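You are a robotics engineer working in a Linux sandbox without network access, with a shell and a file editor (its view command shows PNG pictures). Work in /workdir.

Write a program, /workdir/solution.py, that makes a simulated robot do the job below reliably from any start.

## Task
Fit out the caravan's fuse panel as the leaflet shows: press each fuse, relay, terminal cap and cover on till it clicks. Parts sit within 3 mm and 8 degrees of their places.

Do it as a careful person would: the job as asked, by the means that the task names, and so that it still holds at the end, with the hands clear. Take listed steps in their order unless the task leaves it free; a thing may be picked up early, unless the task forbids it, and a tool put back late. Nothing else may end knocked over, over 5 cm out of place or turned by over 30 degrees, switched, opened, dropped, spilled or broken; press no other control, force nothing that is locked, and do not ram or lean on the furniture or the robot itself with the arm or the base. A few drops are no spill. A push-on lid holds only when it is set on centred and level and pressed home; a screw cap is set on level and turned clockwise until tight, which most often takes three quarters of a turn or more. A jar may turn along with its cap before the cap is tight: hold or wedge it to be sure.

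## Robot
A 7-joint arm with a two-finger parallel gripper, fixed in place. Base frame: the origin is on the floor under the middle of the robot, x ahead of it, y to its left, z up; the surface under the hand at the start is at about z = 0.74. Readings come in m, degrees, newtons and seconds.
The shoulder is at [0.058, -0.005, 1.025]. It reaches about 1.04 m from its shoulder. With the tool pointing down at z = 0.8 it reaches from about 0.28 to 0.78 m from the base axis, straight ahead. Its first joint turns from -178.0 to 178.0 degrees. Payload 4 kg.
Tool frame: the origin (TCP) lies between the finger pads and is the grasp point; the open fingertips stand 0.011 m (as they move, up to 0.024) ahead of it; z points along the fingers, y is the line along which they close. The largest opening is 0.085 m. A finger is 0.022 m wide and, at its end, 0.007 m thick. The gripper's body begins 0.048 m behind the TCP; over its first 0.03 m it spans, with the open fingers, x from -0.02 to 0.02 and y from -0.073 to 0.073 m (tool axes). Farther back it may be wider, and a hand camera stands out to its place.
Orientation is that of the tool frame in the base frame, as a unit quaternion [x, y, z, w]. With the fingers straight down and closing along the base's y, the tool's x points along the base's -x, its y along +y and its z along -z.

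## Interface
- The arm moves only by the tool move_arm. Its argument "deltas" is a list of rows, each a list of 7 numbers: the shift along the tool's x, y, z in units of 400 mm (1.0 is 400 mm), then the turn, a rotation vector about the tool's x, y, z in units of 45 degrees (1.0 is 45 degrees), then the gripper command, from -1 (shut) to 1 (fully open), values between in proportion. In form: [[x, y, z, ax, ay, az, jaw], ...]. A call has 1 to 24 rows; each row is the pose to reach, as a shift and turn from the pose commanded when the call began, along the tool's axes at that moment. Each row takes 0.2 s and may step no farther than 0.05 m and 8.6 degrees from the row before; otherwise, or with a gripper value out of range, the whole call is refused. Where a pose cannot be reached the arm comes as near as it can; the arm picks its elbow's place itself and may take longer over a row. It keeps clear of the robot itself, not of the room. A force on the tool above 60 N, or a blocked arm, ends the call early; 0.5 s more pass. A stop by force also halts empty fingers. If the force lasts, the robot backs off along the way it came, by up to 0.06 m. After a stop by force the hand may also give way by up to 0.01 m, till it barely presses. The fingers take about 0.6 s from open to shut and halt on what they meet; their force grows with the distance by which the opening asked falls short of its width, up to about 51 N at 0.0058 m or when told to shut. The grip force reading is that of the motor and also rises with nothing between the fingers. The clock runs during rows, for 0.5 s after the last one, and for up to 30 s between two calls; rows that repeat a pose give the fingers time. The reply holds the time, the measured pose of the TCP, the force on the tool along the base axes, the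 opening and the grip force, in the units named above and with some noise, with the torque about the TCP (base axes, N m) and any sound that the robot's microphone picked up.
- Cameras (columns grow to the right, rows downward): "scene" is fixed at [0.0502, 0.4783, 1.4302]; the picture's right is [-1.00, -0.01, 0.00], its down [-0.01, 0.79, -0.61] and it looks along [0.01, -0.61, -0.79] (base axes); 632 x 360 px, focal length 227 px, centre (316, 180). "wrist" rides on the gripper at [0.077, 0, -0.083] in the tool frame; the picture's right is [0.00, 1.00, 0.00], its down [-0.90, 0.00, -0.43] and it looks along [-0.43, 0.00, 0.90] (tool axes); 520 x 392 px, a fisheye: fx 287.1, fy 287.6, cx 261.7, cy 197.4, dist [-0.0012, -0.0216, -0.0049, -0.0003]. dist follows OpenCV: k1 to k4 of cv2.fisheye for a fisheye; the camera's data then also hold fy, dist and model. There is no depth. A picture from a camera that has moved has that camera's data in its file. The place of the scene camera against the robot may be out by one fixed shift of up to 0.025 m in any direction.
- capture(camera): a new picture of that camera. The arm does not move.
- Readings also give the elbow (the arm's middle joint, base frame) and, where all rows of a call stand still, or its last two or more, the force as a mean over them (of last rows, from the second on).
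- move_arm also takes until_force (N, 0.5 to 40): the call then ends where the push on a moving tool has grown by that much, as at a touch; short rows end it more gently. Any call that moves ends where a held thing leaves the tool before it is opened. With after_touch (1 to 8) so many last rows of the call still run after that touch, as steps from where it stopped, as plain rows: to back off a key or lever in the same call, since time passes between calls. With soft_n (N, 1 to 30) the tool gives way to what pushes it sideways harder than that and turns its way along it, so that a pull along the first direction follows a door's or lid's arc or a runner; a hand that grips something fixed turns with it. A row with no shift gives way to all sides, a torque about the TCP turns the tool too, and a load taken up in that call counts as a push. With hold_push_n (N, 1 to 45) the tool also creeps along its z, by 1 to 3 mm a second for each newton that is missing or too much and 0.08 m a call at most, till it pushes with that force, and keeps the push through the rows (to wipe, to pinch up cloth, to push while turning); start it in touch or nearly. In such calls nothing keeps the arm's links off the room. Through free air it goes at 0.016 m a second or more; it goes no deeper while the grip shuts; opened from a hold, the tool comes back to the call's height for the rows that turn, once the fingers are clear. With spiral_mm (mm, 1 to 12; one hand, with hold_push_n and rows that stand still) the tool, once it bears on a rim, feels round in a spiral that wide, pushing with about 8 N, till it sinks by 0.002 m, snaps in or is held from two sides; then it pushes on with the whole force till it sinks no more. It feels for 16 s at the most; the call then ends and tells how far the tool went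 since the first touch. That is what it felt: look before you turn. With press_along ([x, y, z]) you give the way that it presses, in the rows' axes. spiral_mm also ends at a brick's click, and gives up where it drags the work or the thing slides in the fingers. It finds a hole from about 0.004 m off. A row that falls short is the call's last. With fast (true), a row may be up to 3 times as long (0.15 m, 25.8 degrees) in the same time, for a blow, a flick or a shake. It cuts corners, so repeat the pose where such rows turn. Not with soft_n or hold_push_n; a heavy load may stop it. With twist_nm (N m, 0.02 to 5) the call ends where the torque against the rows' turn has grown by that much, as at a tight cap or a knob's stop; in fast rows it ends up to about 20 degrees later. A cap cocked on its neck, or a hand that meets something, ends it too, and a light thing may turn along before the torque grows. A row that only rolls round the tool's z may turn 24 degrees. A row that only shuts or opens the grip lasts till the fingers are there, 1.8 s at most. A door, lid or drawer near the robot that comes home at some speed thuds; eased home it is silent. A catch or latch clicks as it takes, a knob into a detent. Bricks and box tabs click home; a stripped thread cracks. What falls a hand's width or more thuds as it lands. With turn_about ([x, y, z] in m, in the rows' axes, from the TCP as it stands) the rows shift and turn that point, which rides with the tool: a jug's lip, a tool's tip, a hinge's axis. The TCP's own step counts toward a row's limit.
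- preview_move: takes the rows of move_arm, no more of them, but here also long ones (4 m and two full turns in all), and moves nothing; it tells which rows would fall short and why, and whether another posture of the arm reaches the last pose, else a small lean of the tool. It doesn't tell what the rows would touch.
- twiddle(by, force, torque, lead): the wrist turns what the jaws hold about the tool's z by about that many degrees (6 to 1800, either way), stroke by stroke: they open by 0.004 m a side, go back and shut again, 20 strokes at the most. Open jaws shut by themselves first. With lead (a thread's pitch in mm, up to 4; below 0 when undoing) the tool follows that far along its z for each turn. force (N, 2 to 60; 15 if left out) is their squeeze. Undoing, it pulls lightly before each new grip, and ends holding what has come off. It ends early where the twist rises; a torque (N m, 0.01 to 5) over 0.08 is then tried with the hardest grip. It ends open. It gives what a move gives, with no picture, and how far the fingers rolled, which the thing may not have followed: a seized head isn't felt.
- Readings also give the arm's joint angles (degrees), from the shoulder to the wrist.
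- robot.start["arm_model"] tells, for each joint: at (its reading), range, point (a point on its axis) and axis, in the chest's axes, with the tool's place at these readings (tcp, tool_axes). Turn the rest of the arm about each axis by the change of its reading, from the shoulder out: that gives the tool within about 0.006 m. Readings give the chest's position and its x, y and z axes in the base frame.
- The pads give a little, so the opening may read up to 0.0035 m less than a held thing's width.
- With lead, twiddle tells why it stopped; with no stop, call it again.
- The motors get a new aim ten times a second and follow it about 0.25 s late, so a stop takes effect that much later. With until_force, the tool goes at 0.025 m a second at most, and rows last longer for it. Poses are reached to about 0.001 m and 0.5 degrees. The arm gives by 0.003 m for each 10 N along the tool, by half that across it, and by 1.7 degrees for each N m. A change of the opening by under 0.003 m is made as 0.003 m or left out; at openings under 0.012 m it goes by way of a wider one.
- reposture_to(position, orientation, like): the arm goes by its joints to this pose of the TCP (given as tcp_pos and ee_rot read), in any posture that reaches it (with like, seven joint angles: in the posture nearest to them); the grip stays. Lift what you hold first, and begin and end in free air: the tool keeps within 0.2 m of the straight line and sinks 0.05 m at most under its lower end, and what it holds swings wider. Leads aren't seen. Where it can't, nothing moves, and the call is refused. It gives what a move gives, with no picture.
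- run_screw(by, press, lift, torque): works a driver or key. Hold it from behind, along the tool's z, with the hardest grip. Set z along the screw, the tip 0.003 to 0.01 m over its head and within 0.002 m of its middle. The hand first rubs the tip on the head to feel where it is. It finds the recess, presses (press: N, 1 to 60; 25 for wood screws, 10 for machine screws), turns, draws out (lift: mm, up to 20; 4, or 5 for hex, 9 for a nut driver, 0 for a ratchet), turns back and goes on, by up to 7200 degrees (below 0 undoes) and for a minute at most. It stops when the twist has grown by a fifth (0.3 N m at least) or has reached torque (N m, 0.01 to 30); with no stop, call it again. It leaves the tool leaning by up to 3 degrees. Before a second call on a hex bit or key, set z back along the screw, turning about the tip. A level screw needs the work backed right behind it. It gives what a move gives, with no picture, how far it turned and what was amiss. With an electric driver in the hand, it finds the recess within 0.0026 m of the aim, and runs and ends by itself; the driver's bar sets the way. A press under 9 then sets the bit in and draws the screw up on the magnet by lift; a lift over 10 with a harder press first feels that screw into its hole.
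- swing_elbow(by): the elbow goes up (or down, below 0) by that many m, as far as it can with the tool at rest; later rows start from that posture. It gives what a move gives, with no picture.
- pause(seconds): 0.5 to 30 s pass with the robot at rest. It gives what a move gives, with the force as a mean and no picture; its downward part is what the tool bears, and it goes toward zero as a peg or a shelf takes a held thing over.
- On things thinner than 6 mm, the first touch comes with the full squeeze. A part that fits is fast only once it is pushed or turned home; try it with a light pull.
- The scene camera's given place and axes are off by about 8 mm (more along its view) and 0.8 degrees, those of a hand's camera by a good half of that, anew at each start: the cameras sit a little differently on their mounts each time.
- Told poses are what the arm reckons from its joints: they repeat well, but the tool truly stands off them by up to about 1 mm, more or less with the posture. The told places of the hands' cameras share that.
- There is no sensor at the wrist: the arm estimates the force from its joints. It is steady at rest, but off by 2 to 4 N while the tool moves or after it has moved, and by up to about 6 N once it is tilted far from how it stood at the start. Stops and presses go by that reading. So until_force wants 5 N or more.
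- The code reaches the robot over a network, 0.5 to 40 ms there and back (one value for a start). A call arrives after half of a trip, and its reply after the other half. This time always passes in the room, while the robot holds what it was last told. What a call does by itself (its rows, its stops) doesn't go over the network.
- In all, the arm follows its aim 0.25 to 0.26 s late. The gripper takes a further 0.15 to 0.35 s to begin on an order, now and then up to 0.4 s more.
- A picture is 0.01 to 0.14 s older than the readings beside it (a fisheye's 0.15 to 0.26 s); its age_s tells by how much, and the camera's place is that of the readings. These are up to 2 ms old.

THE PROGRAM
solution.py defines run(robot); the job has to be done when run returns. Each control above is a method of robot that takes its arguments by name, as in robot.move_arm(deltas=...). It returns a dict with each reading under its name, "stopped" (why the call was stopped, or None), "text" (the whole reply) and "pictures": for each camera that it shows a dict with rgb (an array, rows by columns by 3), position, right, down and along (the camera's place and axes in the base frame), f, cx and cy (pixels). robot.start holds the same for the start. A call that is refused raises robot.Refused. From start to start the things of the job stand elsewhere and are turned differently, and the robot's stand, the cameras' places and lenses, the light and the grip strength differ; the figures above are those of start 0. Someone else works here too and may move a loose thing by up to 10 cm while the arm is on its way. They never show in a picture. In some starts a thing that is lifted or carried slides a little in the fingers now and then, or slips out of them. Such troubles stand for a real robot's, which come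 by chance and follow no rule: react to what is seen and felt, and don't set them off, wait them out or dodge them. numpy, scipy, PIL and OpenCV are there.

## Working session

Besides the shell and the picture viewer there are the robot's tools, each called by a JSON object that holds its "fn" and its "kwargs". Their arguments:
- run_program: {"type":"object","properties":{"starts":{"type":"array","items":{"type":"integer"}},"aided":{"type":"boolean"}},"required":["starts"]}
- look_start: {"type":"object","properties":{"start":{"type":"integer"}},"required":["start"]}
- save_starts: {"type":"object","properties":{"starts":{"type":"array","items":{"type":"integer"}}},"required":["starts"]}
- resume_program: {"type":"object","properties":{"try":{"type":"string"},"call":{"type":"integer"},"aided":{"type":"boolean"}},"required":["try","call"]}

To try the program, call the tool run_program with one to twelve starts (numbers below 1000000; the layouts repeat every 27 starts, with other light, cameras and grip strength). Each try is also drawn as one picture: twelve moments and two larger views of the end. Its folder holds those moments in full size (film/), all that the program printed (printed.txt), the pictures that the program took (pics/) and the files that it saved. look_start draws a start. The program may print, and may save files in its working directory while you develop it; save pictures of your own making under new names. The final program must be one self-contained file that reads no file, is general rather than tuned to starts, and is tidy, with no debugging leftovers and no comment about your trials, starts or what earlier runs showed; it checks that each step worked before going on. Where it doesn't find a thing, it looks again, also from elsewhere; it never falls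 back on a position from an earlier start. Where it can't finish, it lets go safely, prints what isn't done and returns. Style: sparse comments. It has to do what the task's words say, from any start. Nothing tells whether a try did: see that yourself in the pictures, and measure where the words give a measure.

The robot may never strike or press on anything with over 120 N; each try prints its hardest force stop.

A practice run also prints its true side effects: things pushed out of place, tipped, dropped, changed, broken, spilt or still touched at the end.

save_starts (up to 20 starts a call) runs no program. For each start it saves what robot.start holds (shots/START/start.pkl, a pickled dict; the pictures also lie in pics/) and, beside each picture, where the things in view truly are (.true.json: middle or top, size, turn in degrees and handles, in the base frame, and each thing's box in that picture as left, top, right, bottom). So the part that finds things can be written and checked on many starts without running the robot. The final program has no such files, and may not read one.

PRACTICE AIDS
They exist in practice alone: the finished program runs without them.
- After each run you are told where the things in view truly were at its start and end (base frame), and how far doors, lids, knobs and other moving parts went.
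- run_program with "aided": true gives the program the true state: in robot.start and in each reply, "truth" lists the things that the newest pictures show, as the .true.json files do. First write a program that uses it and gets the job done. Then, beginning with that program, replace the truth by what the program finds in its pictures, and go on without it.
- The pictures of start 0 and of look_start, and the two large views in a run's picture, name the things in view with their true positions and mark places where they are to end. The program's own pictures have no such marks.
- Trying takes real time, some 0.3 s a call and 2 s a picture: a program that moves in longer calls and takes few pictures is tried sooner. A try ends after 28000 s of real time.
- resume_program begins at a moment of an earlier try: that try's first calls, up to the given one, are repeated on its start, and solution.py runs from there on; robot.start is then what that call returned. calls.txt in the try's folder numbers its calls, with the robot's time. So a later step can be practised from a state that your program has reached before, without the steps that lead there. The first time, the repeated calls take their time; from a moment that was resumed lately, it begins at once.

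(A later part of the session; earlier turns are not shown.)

View /workdir/start0/pics/000_wrist.png

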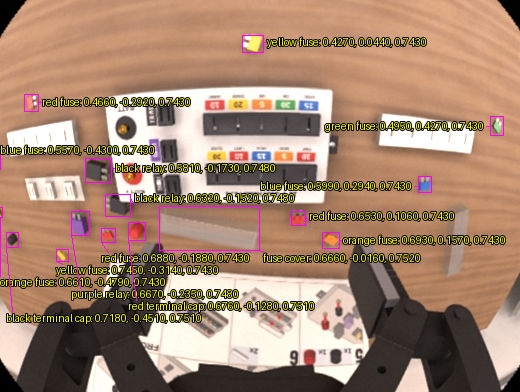

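```bash
cd /workdir && for r in 007 008 009 010 011 012 013; do echo == $r; ls runs/${r}_start0; cut -c1-170 runs/${r}_start0/printed.txt | head -60; done | head -300
```

```text
== 007
a0.pkl
a1.pkl
a2.pkl
a3.pkl
a4.pkl
a5.pkl
a6.pkl
a7.pkl
a8.pkl
calls.txt
film
film.png
pics
printed.txt
solution.py
repost [   7.   19.    0.  113.   -0.   47. -114.] [7.7, 19.2, 1.2, 113.2, -0.4, 47.6, -113.0] maxdq 263.0 dt 13.9 6.7 [0.4 0.6 0.1] None
pre [0.4267, 0.0437, 0.7846] F [-0.6, 1.5, 1.4] T [-0.42, 0.14, 0.01] w 0.0317 0.0 t 15.4  {'mean force': [-0.32, 1.6, 0.68]}
down [0.4272, 0.0464, 0.7643] F [-0.1, 0.4, 1.2] T [-0.18, 0.22, 0.08] w 0.0317 0.0 t 16.3  {}
grip [0.4271, 0.0463, 0.7644] F [-0.1, 0.4, 1.2] T [-0.2, 0.23, 0.08] w 0.0192 30.3 t 18.2  {'mean force': [-0.16, 0.43, 1.21]}
lift [0.4278, 0.0454, 0.7954] F [-0.7, 0.5, 0.4] T [-0.15, 0.06, -0.12] w 0.0192 30.2 t 19.4  {}
carry [0.38, 0.0007, 0.7903] F [0.6, 1.1, -0.5] T [-0.17, 0.39, 0.01] w 0.0192 30.1 t 20.9  {}
put [0.38, 0.0, 0.765] F [-0.2, 2.2, 0.7] T [-0.19, 0.12, 0.03] w 0.0192 30.0 t 21.8  {}
open [0.38, 0.0, 0.765] F [-0.2, 2.2, 0.8] T [-0.2, 0.13, 0.03] w 0.0323 0.2 t 23.7  {'mean force': [-0.16, 2.15, 0.75]}
up [0.3794, 0.0001, 0.7998] F [0.5, 1.0, -0.2] T [-0.14, 0.21, -0.12] w 0.0323 0.0 t 24.4  {}
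tilt [0.3803, 0.0204, 0.8014] F [1.1, 2.6, 1.0] T [-0.39, 0.21, -0.31] w 0.0323 0.1 t 27.1  {}
low [0.3796, 0.0194, 0.7655] F [0.1, 1.7, 1.0] T [-0.12, 0.23, 0.18] w 0.0323 0.1 t 28.3  {}
low [0.3799, 0.0194, 0.7607] F [0.9, 1.7, 0.5] T [-0.15, 0.27, 0.08] w 0.0323 0.1 t 29.2  {}
grip [0.3799, 0.0194, 0.7607] F [0.9, 1.7, 0.5] T [-0.15, 0.27, 0.08] w 0.0192 51.0 t 31.7  {'mean force': [0.87, 1.7, 0.49]}
lift [0.3795, 0.02, 0.8412] F [0.1, 2.0, -0.3] T [-0.46, 0.25, -0.12] w 0.0192 50.9 t 32.9  {}
turn [0.4491, 0.0303, 0.8592] F [0.4, 0.1, 1.8] T [-0.19, 0.24, 0.07] w 0.0192 50.7 t 36.9  {}
over [0.5201, 0.0123, 0.8211] F [-1.4, 0.4, 0.8] T [-0.09, 0.04, -0.36] w 0.0192 50.6 t 38.7  {}
near [0.5203, 0.0123, 0.8093] F [-0.2, -1.0, 0.3] T [0.19, 0.08, -0.15] w 0.0192 50.8 t 40.0  {}
[-5.95716426e-03  1.49250634e-18  2.96721325e-02] [-21.9, 42.9, -11.2, 99.7, -23.6, 46.5, -59.3]
== 008
calls.txt
film
film.png
p-11.pkl
p-20.pkl
p-5.pkl
p0.pkl
p11.pkl
p20.pkl
p30.pkl
p5.pkl
pics
printed.txt
solution.py
0.003 [-0.2  2.7 -2.7] [-1.0, -0.4, 1.3] stopped in row 12: [] 0.0192
0.002 [-0.7  1.9 -2.7] [-0.6, 0.3, 1.3] stopped in row 11: [] 0.0192
0.0012 [ 0.3  1.7 -2.5] [-1.0, 0.7, 1.4] stopped in row 13: [] 0.0192
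0.0006 [ 0.3  0.8 -2.8] [0.1, 0.9, 1.7] stopped in row 10: [] 0.0192
0 [ 0.4 -0.2 -3.9] [-0.3, 0.0, 1.8] stopped in row 13: [] 0.0192
-0.0006 [-0.4 -0.4 -3.7] [-0.8, 0.8, 1.9] stopped in row 14: [] 0.0192
-0.0012 [-0.2 -0.7 -3.7] [0.2, 1.1, 2.4] stopped in row 13: [] 0.0192
-0.002 [ 0.2 -2.9 -2.8] [-0.4, 0.4, 1.2] stopped in row 8:  [] 0.0192
== 009
calls.txt
film
film.png
pics
printed.txt
solution.py
 cmd [0. 0. 0.] got [-0.1 -0.1  0.9] [-0.1 -0.1 -0. ] [-1.5, -0.4, 0.3]
same cmd [0. 0. 0.] got [-0.1 -0.1  0.5] [0. 0. 0.] [-1.4, -0.5, 0.2]
same cmd [0. 0. 0.] got [-0.2 -0.1  0.5] [0. 0. 0.] [-1.5, -0.5, 0.2]
same cmd [0. 0. 0.] got [-0.1 -0.2  0.5] [0. 0. 0.] [-1.5, -0.5, 0.2]
 cmd [0.  0.2 0. ] got [-0.1 -0.1  0.5] [0. 0. 0.] [-1.5, -0.4, 0.2]
 cmd [0.  0.4 0. ] got [-0.1 -0.1  0.5] [0. 0. 0.] [-1.5, -0.4, 0.2]
 cmd [0.  0.6 0. ] got [-0.1 -0.1  0.5] [0. 0. 0.] [-1.5, -0.4, 0.2]
 cmd [0.  0.8 0. ] got [-0.2  1.3  0.4] [0. 0. 0.] [-1.4, -0.5, 0.2]
 cmd [0. 1. 0.] got [-0.1  1.1  0.6] [0. 0. 0.] [-1.4, -0.5, 0.2]
 cmd [0.  1.2 0. ] got [-0.2  1.1  0.5] [0. 0. 0.] [-1.4, -0.5, 0.3]
 cmd [0. 1. 0.] got [-0.2  1.2  0.5] [0. 0. 0.] [-1.5, -0.5, 0.3]
 cmd [0.  0.8 0. ] got [-0.1  1.1  0.5] [0. 0. 0.] [-1.4, -0.5, 0.3]
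 cmd [0.  0.6 0. ] got [-0.1  1.2  0.5] [0. 0. 0.] [-1.4, -0.4, 0.3]
 cmd [0.  0.4 0. ] got [-0.1 -0.1  0.6] [0. 0. 0.] [-1.3, -0.2, -0.4]
 cmd [0.  0.2 0. ] got [-0.1  0.   0.5] [0. 0. 0.] [-1.3, -0.2, -0.3]
 cmd [0. 0. 0.] got [-0.1  0.   0.5] [0. 0. 0.] [-1.3, -0.3, -0.4]
 cmd [0.  0.5 0. ] got [-0.1  0.1  0.5] [0. 0. 0.] [-1.3, -0.3, -0.4]
 cmd [0. 1. 0.] got [-0.2  1.3  0.5] [0.1 0.1 0. ] [-0.9, -0.5, 0.4]
 cmd [0.  1.5 0. ] got [-0.1  1.1  0.6] [0. 0. 0.] [-0.8, -0.5, 0.4]
 cmd [0. 2. 0.] got [-0.1  2.2  0.3] [0. 0. 0.] [-0.5, 0.0, 0.0]
 cmd [0.  1.5 0. ] got [0.  2.  0.4] [0. 0. 0.] [-0.5, 0.0, 0.1]
 cmd [0. 1. 0.] got [0.2 0.9 0.7] [0. 0. 0.] [-0.8, 0.1, 0.4]
 cmd [0.  0.5 0. ] got [0.1 1.1 0.6] [0. 0. 0.] [-0.8, 0.0, 0.5]
 cmd [0. 0. 0.] got [ 0.2 -0.3  0.6] [0. 0. 0.] [-0.2, 0.5, 0.5]
 cmd [0. 2. 0.] got [0.1 2.5 0.3] [0.1 0.1 0. ] [-0.1, 0.6, 1.1]
 cmd [0. 0. 0.] got [0.  0.  0.6] [0. 0. 0.] [-0.6, 1.5, 0.7]
 cmd [0. 2. 0.] got [-0.2  2.5  0.3] [0.1 0.1 0. ] [-0.9, 0.5, 0.8]
 cmd [0. 0. 0.] got [0.  0.  0.7] [0. 0. 0.] [-0.5, 0.2, 0.8]
up cmd [ 0.  0. 10.] got [-0.2 -0.5 10.4] [-0.1 -0.1 -0. ] [-1.0, 1.2, -0.4]
down cmd [0. 0. 0.] got [-0.4  0.4  0.2] [0.1 0.1 0. ] [-0.9, 0.2, 1.3]
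up cmd [ 0.  0. 10.] got [-0.6  0.2 10. ] [-0.1 -0.1 -0. ] [-1.2, -0.7, 0.2]
down cmd [0. 0. 0.] got [-0.2  0.  -0.5] [0.1 0.1 0. ] [-0.9, 1.1, 1.1]
up cmd [ 0.  0. 10.] got [ 0.   0.1 10.5] [-0.1 -0.1 -0. ] [-0.7, 1.0, -0.5]
down cmd [0. 0. 0.] got [-0.5 -0.1 -0.2] [0.1 0.1 0. ] [-0.6, 1.6, 1.4]
up cmd [ 0.  0. 10.] got [ 0.3  0.2 10.6] [-0.1 -0.1 -0. ] [-1.0, 0.6, -0.4]
down cmd [0. 0. 0.] got [-0.2  0.4  0.4] [0.1 0.1 0. ] [-0.4, 0.3, 0.6]
up cmd [ 0.  0. 10.] got [-0.2 -0.3 10.1] [-0.1 -0.1 -0. ] [-1.2, 1.3, -0.1]
down cmd [0. 0. 0.] got [-0.1 -0.5 -0.1] [0.1 0.1 0. ] [0.0, 0.7, 1.1]
up cmd [ 0.  0. 10.] got [-0.6 -0.2 10.5] [-0.1 -0.1 -0. ] [-0.2, 1.0, 1.7]
down cmd [0. 0. 0.] got [-0.3 -0.2 -0.1] [0.1 0.1 0. ] [1.0, -0.2, 1.5]
up cmd [0. 0. 2.] got [-0.3 -0.3  2.4] [0. 0. 0.] [0.3, 0.6, 1.3]
down cmd [0. 0. 0.] got [-0.4 -0.3  0.1] [0. 0. 0.] [-0.6, 0.2, 1.3]
up cmd [0. 0. 2.] got [-0.2 -0.3  2.5] [0. 0. 0.] [-0.5, 0.3, 0.6]
down cmd [0. 0. 0.] got [-0.5 -0.3  0.1] [0.1 0.1 0. ] [-0.8, 0.8, 1.0]
up cmd [0. 0. 2.] got [-0.4 -0.4  2.6] [0. 0. 0.] [-0.7, -0.2, -0.3]
down cmd [0. 0. 0.] got [-0.4 -0.3  0. ] [0. 0. 0.] [-0.6, 0.4, 0.7]
== 010
calls.txt
film
film.png
pics
printed.txt
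s0.pkl
s1.pkl
solution.py
 cmd [0. 3. 0.] got [0.  2.4 0.1] [0. 0. 0.] [-1.0, -0.9, 0.5] 41.0 None ]
press cmd [ 0.  3. -4.] got [ 0.3  2.4 -2.7] [0. 0. 0.] [-1.2, -0.4, 3.3] 42.5 None 0, 1.0]]
slide cmd [ 0.   2.5 -4. ] got [ 0.3  2.4 -2.7] [0.1 0.1 0. ] [-1.2, -0.3, 3.5] 43.2 None 0, 1.0]]
slide cmd [ 0.  2. -4.] got [ 0.3  2.1 -2.7] [ 0.2 -0.1 -0. ] [-1.2, 0.8, 3.2] 43.9 None ]
slide cmd [ 0.   1.5 -4. ] got [ 0.3  2.1 -2.7] [0.2 0.1 0. ] [-1.2, 0.9, 3.6] 44.6 None 0, 1.0]]
slide cmd [ 0.  1. -4.] got [ 0.3  1.9 -2.8] [0.2 0.1 0. ] [-1.2, 1.1, 3.6] 45.4 None 0, 1.0]]
slide cmd [ 0.   0.5 -4. ] got [ 0.3 -0.2 -3.3] [ 0.1 -0.1 -0. ] [-1.3, 0.8, 2.7] 46.1 None ]
slide cmd [ 0.  0. -4.] got [ 0.3 -0.2 -3.3] [ 0.2 -0.  -0. ] [-1.4, 0.6, 2.8] 46.8 None ]
slide cmd [ 0.  -0.5 -4. ] got [ 0.3 -0.3 -3.4] [ 0.2 -0.1 -0. ] [-1.4, 2.0, 3.4] 47.5 None ]
slide cmd [ 0. -1. -4.] got [ 0.3 -0.3 -3.4] [ 0.2 -0.1 -0. ] [-1.4, 2.0, 3.5] 48.2 None ]
slide cmd [ 0.  -1.5 -4. ] got [-0.1 -0.4 -3.5] [ 0.3 -0.2  0. ] [0.2, 3.4, 2.8] 48.9 None 1, 1.0]]
slide cmd [ 0. -2. -4.] got [-0.1 -0.4 -3.5] [ 0.3 -0.2  0. ] [0.2, 3.5, 2.7] 49.6 None 1, 1.0]]
slide cmd [ 0.  -2.5 -4. ] got [ 0.  -0.4 -3.6] [ 0.4 -0.1  0.1] [-1.0, 4.7, 3.4] 50.4 None 1, 1.0]]
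back cmd [ 0.  -0.5 -4. ] got [ 0.  -0.3 -3.5] [ 0.1 -0.1  0.1] [-1.3, 2.2, 3.5] 51.1 None ]
up cmd [ 0.  -0.5  2. ] got [-0.4 -1.6  2.2] [-0.2 -0.2  0. ] [-1.4, 0.7, 0.0] 51.8 None ]
 cmd [ 0.  2. -2.] got [ 0.   0.6 -2. ] [-0.2 -0.2  0. ] [-0.8, -1.9, 1.5] 52.8 None ]
spiral cmd [ 0.  2. -2.] got [ 0.1 -1.7 -7.4] [ 3.9 -0.1  0.1] [0.5, -0.1, 0.0] 63.4 stopped in row 4: it sank and bears again, or is held from two sides; the commanded p
stopped in row 4: it sank and bears again, or is held from two sides; the commanded pose is now the measured one
dict_keys(['stopped', 'text', 'time_s', 'tcp_pos', 'ee_rot', 'wrist_force', 'mean force', 'ft_torque', 'grip_width', 'grip_force', 'joint angles', 'elbow', "joints allow 
== 011
calls.txt
film
film.png
o0.pkl
o1.pkl
o2.pkl
o3.pkl
pics
printed.txt
solution.py
open [0.5203, 0.0106, 0.802] F [0.1, 0.6, -0.1] T [0.01, 0.29, -0.24] w 0.0301 0.0 t 65.7  {'mean force': [0.09, 0.48, -0.04]}
up [0.5202, 0.0105, 0.822] F [-1.0, 1.6, 0.3] T [-0.26, 0.09, -0.37] w 0.0301 0.0 t 66.7  {}
over [0.5205, 0.0296, 0.8303] F [-0.2, 1.0, -0.5] T [-0.16, 0.13, -0.03] w 0.0 40.4 t 68.9  {'mean force': [-0.32, 0.65, -0.05]}
near [0.5196, 0.0292, 0.8175] F [-1.5, 0.9, 2.1] T [-0.19, 0.02, 0.19] w 0.0 40.9 t 70.0  {}
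0.8160 [0.5198, 0.0294, 0.8158] F [-0.2, 0.8, 1.8] T [-0.14, 0.28, 0.21] w 0.0 40.8 t 70.7  {}
0.8148 [0.5201, 0.0293, 0.8153] F [0.4, 0.7, 2.4] T [-0.12, 0.29, 0.22] w 0.0 41.2 t 71.4  {}
0.8136 [0.52, 0.0295, 0.8151] F [-0.7, 0.8, 5.7] T [-0.12, 0.33, 0.22] w 0.0 40.7 t 72.1  {}
0.8124 [0.52, 0.0295, 0.8151] F [-1.5, 0.6, 8.1] T [-0.13, 0.35, 0.22] w 0.0 40.8 t 72.8  {}
0.8112 [0.5203, 0.0296, 0.815] F [-1.7, 0.5, 9.9] T [-0.13, 0.34, 0.21] w 0.0 41.1 t 73.5  {}
0.8100 [0.5206, 0.0296, 0.8147] F [-1.4, 0.3, 11.6] T [-0.16, 0.41, 0.21] w 0.0 41.1 t 74.2  {}
0.8088 [0.521, 0.0296, 0.8146] F [-1.4, 0.1, 13.0] T [-0.12, 0.38, 0.23] w 0.0 40.8 t 75.0  {}
0.8076 [0.5216, 0.0298, 0.8144] F [-1.4, 0.1, 14.8] T [-0.13, 0.39, 0.24] w 0.0 40.7 t 75.7  {}
0.8064 [0.5212, 0.0297, 0.8121] F [-2.7, -0.3, 12.8] T [-0.03, 0.24, 0.25] w 0.0 40.0 t 76.4  {'heard': 'snap'}
0.8052 [0.5209, 0.0297, 0.8118] F [-3.3, -0.3, 14.3] T [-0.05, 0.25, 0.25] w 0.0 40.2 t 77.1  {}
0.8040 [0.5206, 0.0298, 0.8115] F [-3.6, -0.1, 16.3] T [-0.06, 0.27, 0.25] w 0.0 40.9 t 77.8  {}
0.8028 [0.5207, 0.0298, 0.8114] F [-5.4, -0.2, 19.1] T [-0.06, 0.31, 0.25] w 0.0 40.3 t 78.5  {}
0.8016 [0.5205, 0.0298, 0.8113] F [-4.5, -0.2, 20.6] T [-0.09, 0.3, 0.25] w 0.0 40.5 t 79.2  {}
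0.8004 [0.5206, 0.0299, 0.8112] F [-6.6, -0.2, 23.5] T [-0.08, 0.34, 0.26] w 0.0 41.1 t 79.9  {}
up [0.5199, 0.0298, 0.8499] F [0.0, 0.9, 0.8] T [-0.26, 0.18, -0.18] w 0.0429 0.1 t 81.3  {}
up [0.5198, 0.0602, 0.8299] F [-0.6, 0.3, 0.4] T [-0.07, -0.05, -0.05] w 0.0429 0.1 t 82.1  {}
== 012
calls.txt
cap0.pkl
cap1.pkl
cap2.pkl
cap3.pkl
cov0.pkl
cov1.pkl
cov2.pkl
cov3.pkl
cov4.pkl
end.pkl
film
film.png
pics
printed.txt
rel0.pkl
rel1.pkl
rel2.pkl
rel3.pkl
rel4.pkl
rel5.pkl
solution.py
capgrip [0.6058, -0.0345, 0.8222] F [0.0, 0.9, 1.3] T [-0.14, 0.07, 0.05] w 0.0136 0.1 t 6.3  {'mean force': [-0.04, 0.83, 1.28]}
  0.8230 [0.547, 0.0448, 0.8724] F [-0.1, 0.2, 0.6] T [-0.02, 0.11, 0.18] w 0.0136 0.1 t 10.4  {}
  0.8215 [0.5469, 0.0447, 0.8717] F [-0.7, 0.6, 0.6] T [-0.04, 0.0, 0.19] w 0.0136 0.1 t 11.1  {}
  0.8200 [0.5468, 0.0448, 0.8695] F [-0.2, 0.9, 1.1] T [-0.07, 0.12, 0.2] w 0.0136 0.1 t 11.8  {}
  0.8185 [0.5469, 0.0447, 0.8683] F [0.6, 0.7, 0.6] T [-0.09, 0.17, 0.23] w 0.0136 0.1 t 12.5  {}
  0.8170 [0.5471, 0.0442, 0.8668] F [0.9, 0.1, 0.3] T [-0.01, 0.29, 0.23] w 0.0136 0.1 t 13.2  {}
  0.8155 [0.5468, 0.0442, 0.8651] F [0.9, 0.7, 0.0] T [-0.13, 0.33, 0.23] w 0.0136 0.1 t 13.9  {}
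  0.8140 [0.547, 0.0445, 0.8637] F [0.2, 0.6, -0.2] T [-0.11, 0.25, 0.22] w 0.0136 0.1 t 14.7  {}
  0.8125 [0.5469, 0.0445, 0.8624] F [-0.2, 0.4, -0.2] T [-0.09, 0.16, 0.19] w 0.0136 0.0 t 15.4  {}
  0.8110 [0.5472, 0.0447, 0.8607] F [-0.3, 0.3, 0.6] T [-0.08, 0.17, 0.25] w 0.0136 0.0 t 16.1  {}
  0.8095 [0.5473, 0.0447, 0.8593] F [-0.4, 0.8, 0.7] T [-0.17, 0.13, 0.23] w 0.0136 0.1 t 16.8  {}
  0.8080 [0.5474, 0.0447, 0.8569] F [-0.9, 1.1, 1.1] T [-0.18, 0.05, 0.23] w 0.0136 0.1 t 17.5  {}
  0.8065 [0.5472, 0.0447, 0.856] F [-0.6, 1.3, 1.0] T [-0.19, 0.08, 0.25] w 0.0136 0.2 t 18.2  {}
  0.8050 [0.5474, 0.0446, 0.8548] F [-1.0, 1.1, 0.7] T [-0.21, 0.07, 0.25] w 0.0136 0.1 t 18.9  {}
  0.8035 [0.5472, 0.0445, 0.8527] F [-1.1, 1.1, 0.9] T [-0.18, 0.07, 0.25] w 0.0136 0.0 t 19.6  {}
  0.8020 [0.5472, 0.0448, 0.8518] F [-1.1, 1.3, 1.0] T [-0.21, 0.08, 0.26] w 0.0136 0.1 t 20.3  {}
  0.8005 [0.5473, 0.0443, 0.85] F [-1.1, 1.6, 0.6] T [-0.22, 0.1, 0.19] w 0.0136 0.0 t 21.0  {}
  0.7990 [0.5471, 0.0442, 0.8484] F [-0.8, 1.6, 0.3] T [-0.19, 0.11, 0.2] w 0.0136 0.1 t 21.8  {}
  0.7975 [0.5473, 0.0444, 0.8472] F [-0.4, 0.9, 0.6] T [-0.12, 0.17, 0.17] w 0.0136 0.2 t 22.5  {}
  0.7960 [0.5473, 0.0446, 0.8456] F [-0.2, 0.5, 0.7] T [-0.09, 0.15, 0.16] w 0.0136 0.0 t 23.2  {}
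  0.7945 [0.5473, 0.0444, 0.8445] F [-0.1, 0.8, 0.2] T [-0.14, 0.16, 0.15] w 0.0136 0.0 t 23.9  {}
  0.7930 [0.5473, 0.0446, 0.8421] F [-0.2, 0.6, 0.0] T [-0.1, 0.14, 0.16] w 0.0136 0.1 t 24.6  {}
  0.7915 [0.5471, 0.0445, 0.8412] F [-0.2, -0.1, 0.5] T [0.0, 0.11, 0.14] w 0.0136 0.1 t 25.3  {}
  0.7900 [0.5473, 0.0445, 0.84] F [0.3, 0.3, 0.5] T [-0.07, 0.15, 0.14] w 0.0136 0.1 t 26.0  {}
  0.7885 [0.5474, 0.0446, 0.8375] F [0.8, 0.4, 1.1] T [-0.1, 0.2, 0.1] w 0.0136 0.0 t 26.7  {}
  0.7870 [0.5471, 0.0447, 0.8366] F [0.7, 0.4, 1.4] T [-0.1, 0.21, 0.13] w 0.0136 0.1 t 27.4  {}
  0.7855 [0.5472, 0.0448, 0.8356] F [0.2, 0.2, 1.6] T [-0.01, 0.11, 0.16] w 0.0136 0.0 t 28.1  {}
relgrip [0.618, 0.1624, 0.8231] F [0.5, 0.2, 1.2] T [-0.21, 0.23, 0.0] w 0.0176 0.1 t 37.5  {'mean force': [0.54, 0.32, 1.17]}
low [0.6088, 0.1491, 0.8165] F [-0.5, 0.8, 1.8] T [-0.34, 0.56, -0.55] w 0.0365 0.1 t 53.8  {}
grip [0.6085, 0.1501, 0.8167] F [-0.8, 0.9, 1.8] T [-0.34, 0.5, -0.56] w 0.0 40.4 t 55.9  {'mean force': [-0.77, 0.91, 1.83]}
[ 0.55       -0.06623901  0.80837448]
  0.8204 [0.4613, 0.2357, 0.8747] F [-0.8, 1.2, 0.0] T [-0.32, 0.06, 0.23] w 0.0 40.6 t 62.3  {}
  0.8189 [0.4612, 0.236, 0.8732] F [-1.1, 1.0, 0.3] T [-0.29, 0.02, 0.24] w 0.0 41.7 t 63.0  {}
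  0.8174 [0.4613, 0.2359, 0.8723] F [-0.5, 1.4, 0.2] T [-0.33, 0.15, 0.26] w 0.0 40.9 t 63.8  {}
  0.8159 [0.4612, 0.236, 0.8702] F [-0.5, 1.6, 0.8] T [-0.34, 0.19, 0.28] w 0.0 41.1 t 64.5  {}
  0.8144 [0.4611, 0.2359, 0.869] F [-0.2, 1.1, 0.2] T [-0.28, 0.26, 0.25] w 0.0 41.2 t 65.2  {}
  0.8129 [0.4609, 0.2362, 0.8675] F [-0.1, 1.2, 0.1] T [-0.29, 0.28, 0.25] w 0.0 40.6 t 65.9  {}
  0.8114 [0.4611, 0.2363, 0.8661] F [-0.7, 0.7, 0.3] T [-0.2, 0.15, 0.25] w 0.0 41.3 t 66.6  {}
  0.8099 [0.4613, 0.2363, 0.8639] F [-0.3, 0.7, -0.2] T [-0.21, 0.17, 0.22] w 0.0 40.8 t 67.3  {}
  0.8084 [0.461, 0.2361, 0.8628] F [-0.4, 1.3, 0.4] T [-0.26, 0.1, 0.22] w 0.0 41.2 t 68.0  {}
  0.8069 [0.461, 0.2362, 0.8617] F [-0.3, 1.2, 0.0] T [-0.25, 0.16, 0.25] w 0.0 41.3 t 68.7  {}
  0.8054 [0.4613, 0.2353, 0.8592] F [-0.3, 1.7, -0.3] T [-0.26, 0.18, 0.29] w 0.0 41.4 t 69.5  {}
  0.8039 [0.4613, 0.2355, 0.8584] F [-0.2, 1.3, -0.2] T [-0.2, 0.2, 0.27] w 0.0 40.8 t 70.2  {}
  0.8024 [0.4612, 0.2354, 0.8568] F [-0.4, 1.4, 0.0] T [-0.17, 0.15, 0.3] w 0.0 40.8 t 70.9  {}
  0.8009 [0.4612, 0.2356, 0.8558] F [0.0, 1.4, -0.3] T [-0.18, 0.22, 0.32] w 0.0 41.4 t 71.6  {}
  0.7994 [0.4611, 0.2354, 0.8535] F [0.5, 1.5, 0.4] T [-0.13, 0.26, 0.32] w 0.0 41.4 t 72.3  {}
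  0.7979 [0.4612, 0.2355, 0.8527] F [0.4, 1.8, 0.7] T [-0.16, 0.2, 0.34] w 0.0 40.8 t 73.0  {}
  0.7964 [0.4608, 0.2353, 0.8502] F [-0.6, 2.5, 0.5] T [-0.3, 0.1, 0.38] w 0.0 40.8 t 73.7  {}
  0.7949 [0.461, 0.2353, 0.8496] F [-0.3, 2.5, 0.4] T [-0.33, 0.2, 0.37] w 0.0 40.8 t 74.4  {}
  0.7934 [0.461, 0.2353, 0.8471] F [0.5, 3.1, 0.2] T [-0.38, 0.28, 0.32] w 0.0 40.5 t 75.1  {}
  0.7919 [0.4609, 0.2353, 0.8463] F [0.5, 3.3, 0.4] T [-0.42, 0.27, 0.35] w 0.0 40.9 t 75.8  {}
  0.7904 [0.4611, 0.2356, 0.8446] F [0.0, 2.7, -0.1] T [-0.4, 0.25, 0.37] w 0.0 41.2 t 76.6  {}
  0.7889 [0.4608, 0.2354, 0.8434] F [0.1, 2.1, 0.3] T [-0.26, 0.29, 0.38] w 0.0 41.0 t 77.3  {}
covgrip [0.3374, 0.2634, 0.8289] F [0.9, 1.4, 1.4] T [-0.29, 0.29, -0.11] w 0.028 0.0 t 90.5  {'mean force': [0.9, 1.38, 1.39]}
  0.8150 [0.365, 0.1544, 0.8686] F [0.3, -1.0, 1.2] T [0.14, 0.03, 0.09] w 0.028 0.0 t 94.7  {}
  0.8135 [0.365, 0.1544, 0.8677] F [1.0, -0.6, 1.5] T [0.07, 0.18, 0.05] w 0.028 0.2 t 95.4  {}
  0.8120 [0.3648, 0.1545, 0.8667] F [0.6, -0.5, 1.6] T [0.04, 0.16, 0.07] w 0.028 0.0 t 96.1  {}
  0.8105 [0.3646, 0.1548, 0.8646] F [0.3, 0.0, 1.8] T [-0.06, 0.09, 0.06] w 0.028 0.0 t 96.8  {}
  0.8090 [0.3644, 0.1549, 0.8634] F [0.0, -0.1, 2.2] T [-0.06, 0.09, 0.08] w 0.028 0.0 t 97.6  {}
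  0.8075 [0.3647, 0.1548, 0.8619] F [0.0, 0.6, 3.1] T [-0.14, 0.11, 0.14] w 0.028 0.0 t 98.3  {}
== 013
calls.txt
cap0.pkl
cap1.pkl
cap2.pkl
cap3.pkl
cov0.pkl
cov1.pkl
cov2.pkl
cov3.pkl
cov4.pkl
end.pkl
film
film.png
pics
printed.txt
rel0.pkl
rel1.pkl
rel2.pkl
rel3.pkl
rel4.pkl
rel5.pkl
solution.py
    t0.0 [0.5409, 0.0541, 0.9962] F[0.0, 0.0, 0.0] w0.0851 g0.1 q[-24, 36, -54, 81, 29, 78, 150]  
    t5.3 [0.6359, -0.0751, 0.9279] F[-1.4, 1.3, 0.8] w0.0317 g0.0 q[-9, 42, -3, 66, 2, 72, -4]  
    t7.8 [0.6762, -0.1283, 0.8999] F[-0.2, 1.2, 0.9] w0.0317 g0.1 q[-5, 51, 16, 54, -13, 76, -72]  
    t9.1 [0.6758, -0.1282, 0.7735] F[-0.1, 0.7, 1.8] w0.0317 g0.0 q[-5, 59, 15, 63, -14, 60, -70]  
cap
    t10.7 [0.6753, -0.128, 0.7731] F[-0.3, 0.4, 1.4] w0.0184 g30.0 q[-5, 59, 15, 63, -14, 60, -70]  
    t11.6 [0.6756, -0.1283, 0.8397] F[0.1, 1.5, 0.3] w0.0184 g29.5 q[-5, 54, 16, 60, -14, 68, -70]  
    t13.3 [0.5798, -0.1074, 0.8258] F[0.4, 0.4, 0.9] w0.0184 g29.6 q[-4, 43, 14, 86, -12, 52, -68]  
    t14.3 [0.5802, -0.1077, 0.8224] F[-0.2, -0.1, 0.4] w0.0184 g30.0 q[-4, 44, 14, 86, -12, 52, -68]  
    t15.0 [0.5802, -0.1077, 0.8214] F[-0.2, 0.9, 0.5] w0.0184 g29.6 q[-4, 44, 14, 87, -12, 51, -68]  
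    t15.7 [0.58, -0.1077, 0.8203] F[-0.2, 0.8, 0.8] w0.0184 g30.2 q[-4, 44, 14, 87, -12, 51, -68]  
    t16.5 [0.5801, -0.1077, 0.8181] F[0.0, 0.6, 1.1] w0.0184 g29.8 q[-4, 44, 14, 87, -12, 51, -68]  
    t17.2 [0.58, -0.1075, 0.8172] F[-0.1, 1.0, 0.9] w0.0184 g30.4 q[-4, 44, 14, 87, -12, 51, -68]  
    t17.9 [0.5801, -0.1075, 0.8151] F[0.1, 1.5, 0.6] w0.0184 g29.9 q[-4, 44, 14, 87, -13, 50, -68]  
    t18.6 [0.5797, -0.1077, 0.8137] F[0.2, 1.7, 1.0] w0.0184 g29.8 q[-4, 44, 14, 87, -13, 50, -68]  
    t19.3 [0.5801, -0.1076, 0.8124] F[0.0, 1.7, 1.2] w0.0184 g30.0 q[-4, 44, 14, 87, -13, 50, -68]  
    t20.0 [0.5799, -0.1076, 0.8108] F[-0.4, 2.2, 1.0] w0.0184 g29.4 q[-4, 44, 14, 87, -13, 50, -68]  
    t20.8 [0.5797, -0.109, 0.809] F[-0.8, 2.0, 0.6] w0.0184 g29.6 q[-4, 45, 14, 87, -13, 50, -68]  
    t21.5 [0.5798, -0.1079, 0.8081] F[-0.2, 2.4, 1.0] w0.0184 g29.3 q[-4, 45, 14, 87, -13, 50, -68]  
    t22.2 [0.58, -0.1082, 0.8063] F[0.1, 2.3, 1.5] w0.0184 g30.2 q[-4, 45, 14, 87, -13, 49, -68]  
    t22.9 [0.5799, -0.1082, 0.8052] F[0.1, 1.8, 1.1] w0.0184 g29.9 q[-4, 45, 14, 87, -13, 49, -68]  
    t23.6 [0.58, -0.1082, 0.8037] F[-0.4, 1.5, 0.7] w0.0184 g29.7 q[-4, 45, 14, 87, -13, 49, -68]  
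    t24.3 [0.5803, -0.1082, 0.8023] F[-0.1, 1.3, 2.1] w0.0184 g30.0 q[-4, 45, 14, 87, -13, 49, -68]  
    t25.0 [0.5803, -0.1082, 0.8023] F[-0.6, 1.4, 4.2] w0.0184 g29.6 q[-4, 45, 14, 87, -13, 49, -68]  
    t25.7 [0.5805, -0.1082, 0.8022] F[-1.1, 1.6, 5.9] w0.0184 g29.9 q[-4, 45, 14, 87, -13, 49, -68]  
```

```bash
cd /workdir && cat x1.py | head -80; cat dev0.py
```

```text
def S(a,n):
    time.sleep(0.3); d=a.robot.capture(camera='wrist'); d['T']=a.pose; d['opening']=a.opening; pickle.dump(d,open(n+'.pkl','wb'))
def run(robot):
    a=Arm(robot)
    def P(x,y,z,tw=-90,lean=0): return frame([x,y,z],hand_axes(tw,lean,tw))
    def press(T,z0,z1,st=0.0015):
        c=a.clicks
        for z in np.arange(z0,z1,-st):
            a.move(raised_to(T,z))
            if a.force[2]>35 or a.clicks>c: break
    def rel(w):
        a.move(raised_to(a.aim,a.pose[2,3])); a.grip(w); a.go(shifted(a.aim,UP*0.05))
    a.go(P(0.676,-0.128,0.9),opening=0.032); a.go(P(0.676,-0.128,0.773)); print('cap')
    a.grip(0.014); a.go(P(0.676,-0.128,0.84)); S(a,'cap0')
    a.go(P(0.58,-0.108,0.84),P(0.58,-0.108,0.826)); S(a,'cap1')
    press(a.aim,0.823,0.775); S(a,'cap2'); rel(0.035); S(a,'cap3')
    c=np.array([0.667,-0.235,0])-bearing(174)*0.005; print('relay')
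    a.go(P(*c[:2],0.86,-6),P(*c[:2],0.80,-6),opening=0.036); a.go(P(*c[:2],0.768,-6))
    a.grip(0.018); a.go(P(*c[:2],0.85,-6)); S(a,'rel0')
    a.go(P(0.40,-0.1,0.85,90),P(0.40,-0.1,0.78,90)); a.go(P(0.40,-0.1,0.768,90)); a.grip(0.036); a.go(P(0.40,-0.1,0.82,90),P(0.40,-0.1,0.82,-90))
    base=np.array([0.40,-0.1125,0.748])
    R=hand_axes(-90,65,-90); T=frame(base+[0,0.012,-0.006]-R@[-0.011,0,0.0243],R)
    a.go(shifted(T,UP*.04)); S(a,'rel1'); a.go(T); a.grip(0); a.go(shifted(T,UP*.1)); S(a,'rel2')
    r=R.T@(base-T[:3,3]); R2=hand_axes(-90,-25,-90); T=frame(np.array([0.55,-0.052,0.779])-R2@r,R2); print('seat',T[:3,3])
    a.go(shifted(T,UP*.05)); a.go(shifted(T,UP*.014)); S(a,'rel3')
    press(T,T[2,3]+0.012,T[2,3]-0.02); S(a,'rel4'); rel(0.035); S(a,'rel5'); print('cover')
    a.go(P(0.666,-0.016,0.86,-102),P(0.666,-0.016,0.81,-102),opening=0.046); S(a,'cov0'); a.go(P(0.666,-0.016,0.775,-102))
    a.grip(0.028); a.go(P(0.666,-0.016,0.85,-102)); S(a,'cov1')
    a.go(P(0.58,0.056,0.85),P(0.58,0.056,0.818)); S(a,'cov2')
    press(a.aim,0.815,0.78); S(a,'cov3'); rel(0.046); S(a,'cov4')
    a.go(P(0.55,0.0,0.88,0,10),opening=0.085); S(a,'end')
    a.go(P(0.55,0.0,1.0,0,0)); print('short'); a.go(P(0.85,0.0,1.15,0,0)); print(a.reply['text'])
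import numpy as np,cv2,pickle
from scipy.spatial.transform import Rotation as Rot
from scipy.optimize import least_squares
def ld(f):
    d=pickle.load(open(f,'rb')); return list(d['pictures'].values())[0]
def pose(pic,c=np.zeros(6)):
    R=np.array([pic['right'],pic['down'],pic['along']]).T; R=Rot.from_matrix(R).as_matrix()
    return np.array(pic['position'])+R@c[:3],R@Rot.from_rotvec(c[3:6]).as_matrix()
def proj(pic,X,c=np.zeros(6),dp=0):
    p,R=pose(pic,c); Y=(X-p-dp)@R
    if 'dist' not in pic: return Y[...,:2]/Y[...,2:]*pic['f']+[pic['cx'],pic['cy']]
    r=np.hypot(Y[...,0],Y[...,1])+1e-12; th=np.arctan2(r,Y[...,2]); k=pic['dist']; t2=th*th
    td=th*(1+t2*(k[0]+t2*(k[1]+t2*(k[2]+t2*k[3]))))
    return np.stack([Y[...,0]/r*td*pic['f']+pic['cx'],Y[...,1]/r*td*pic['fy']+pic['cy']],-1)
def ortho(pic,o,ex,ey,w,h,c=np.zeros(6),dp=0):
    j,i=np.meshgrid(np.arange(w),np.arange(h)); X=o+j[...,None]*ex+i[...,None]*ey
    uv=proj(pic,X,c,dp).astype(np.float32)
    return cv2.remap(pic['rgb'],uv[...,0],uv[...,1],cv2.INTER_CUBIC),uv
```

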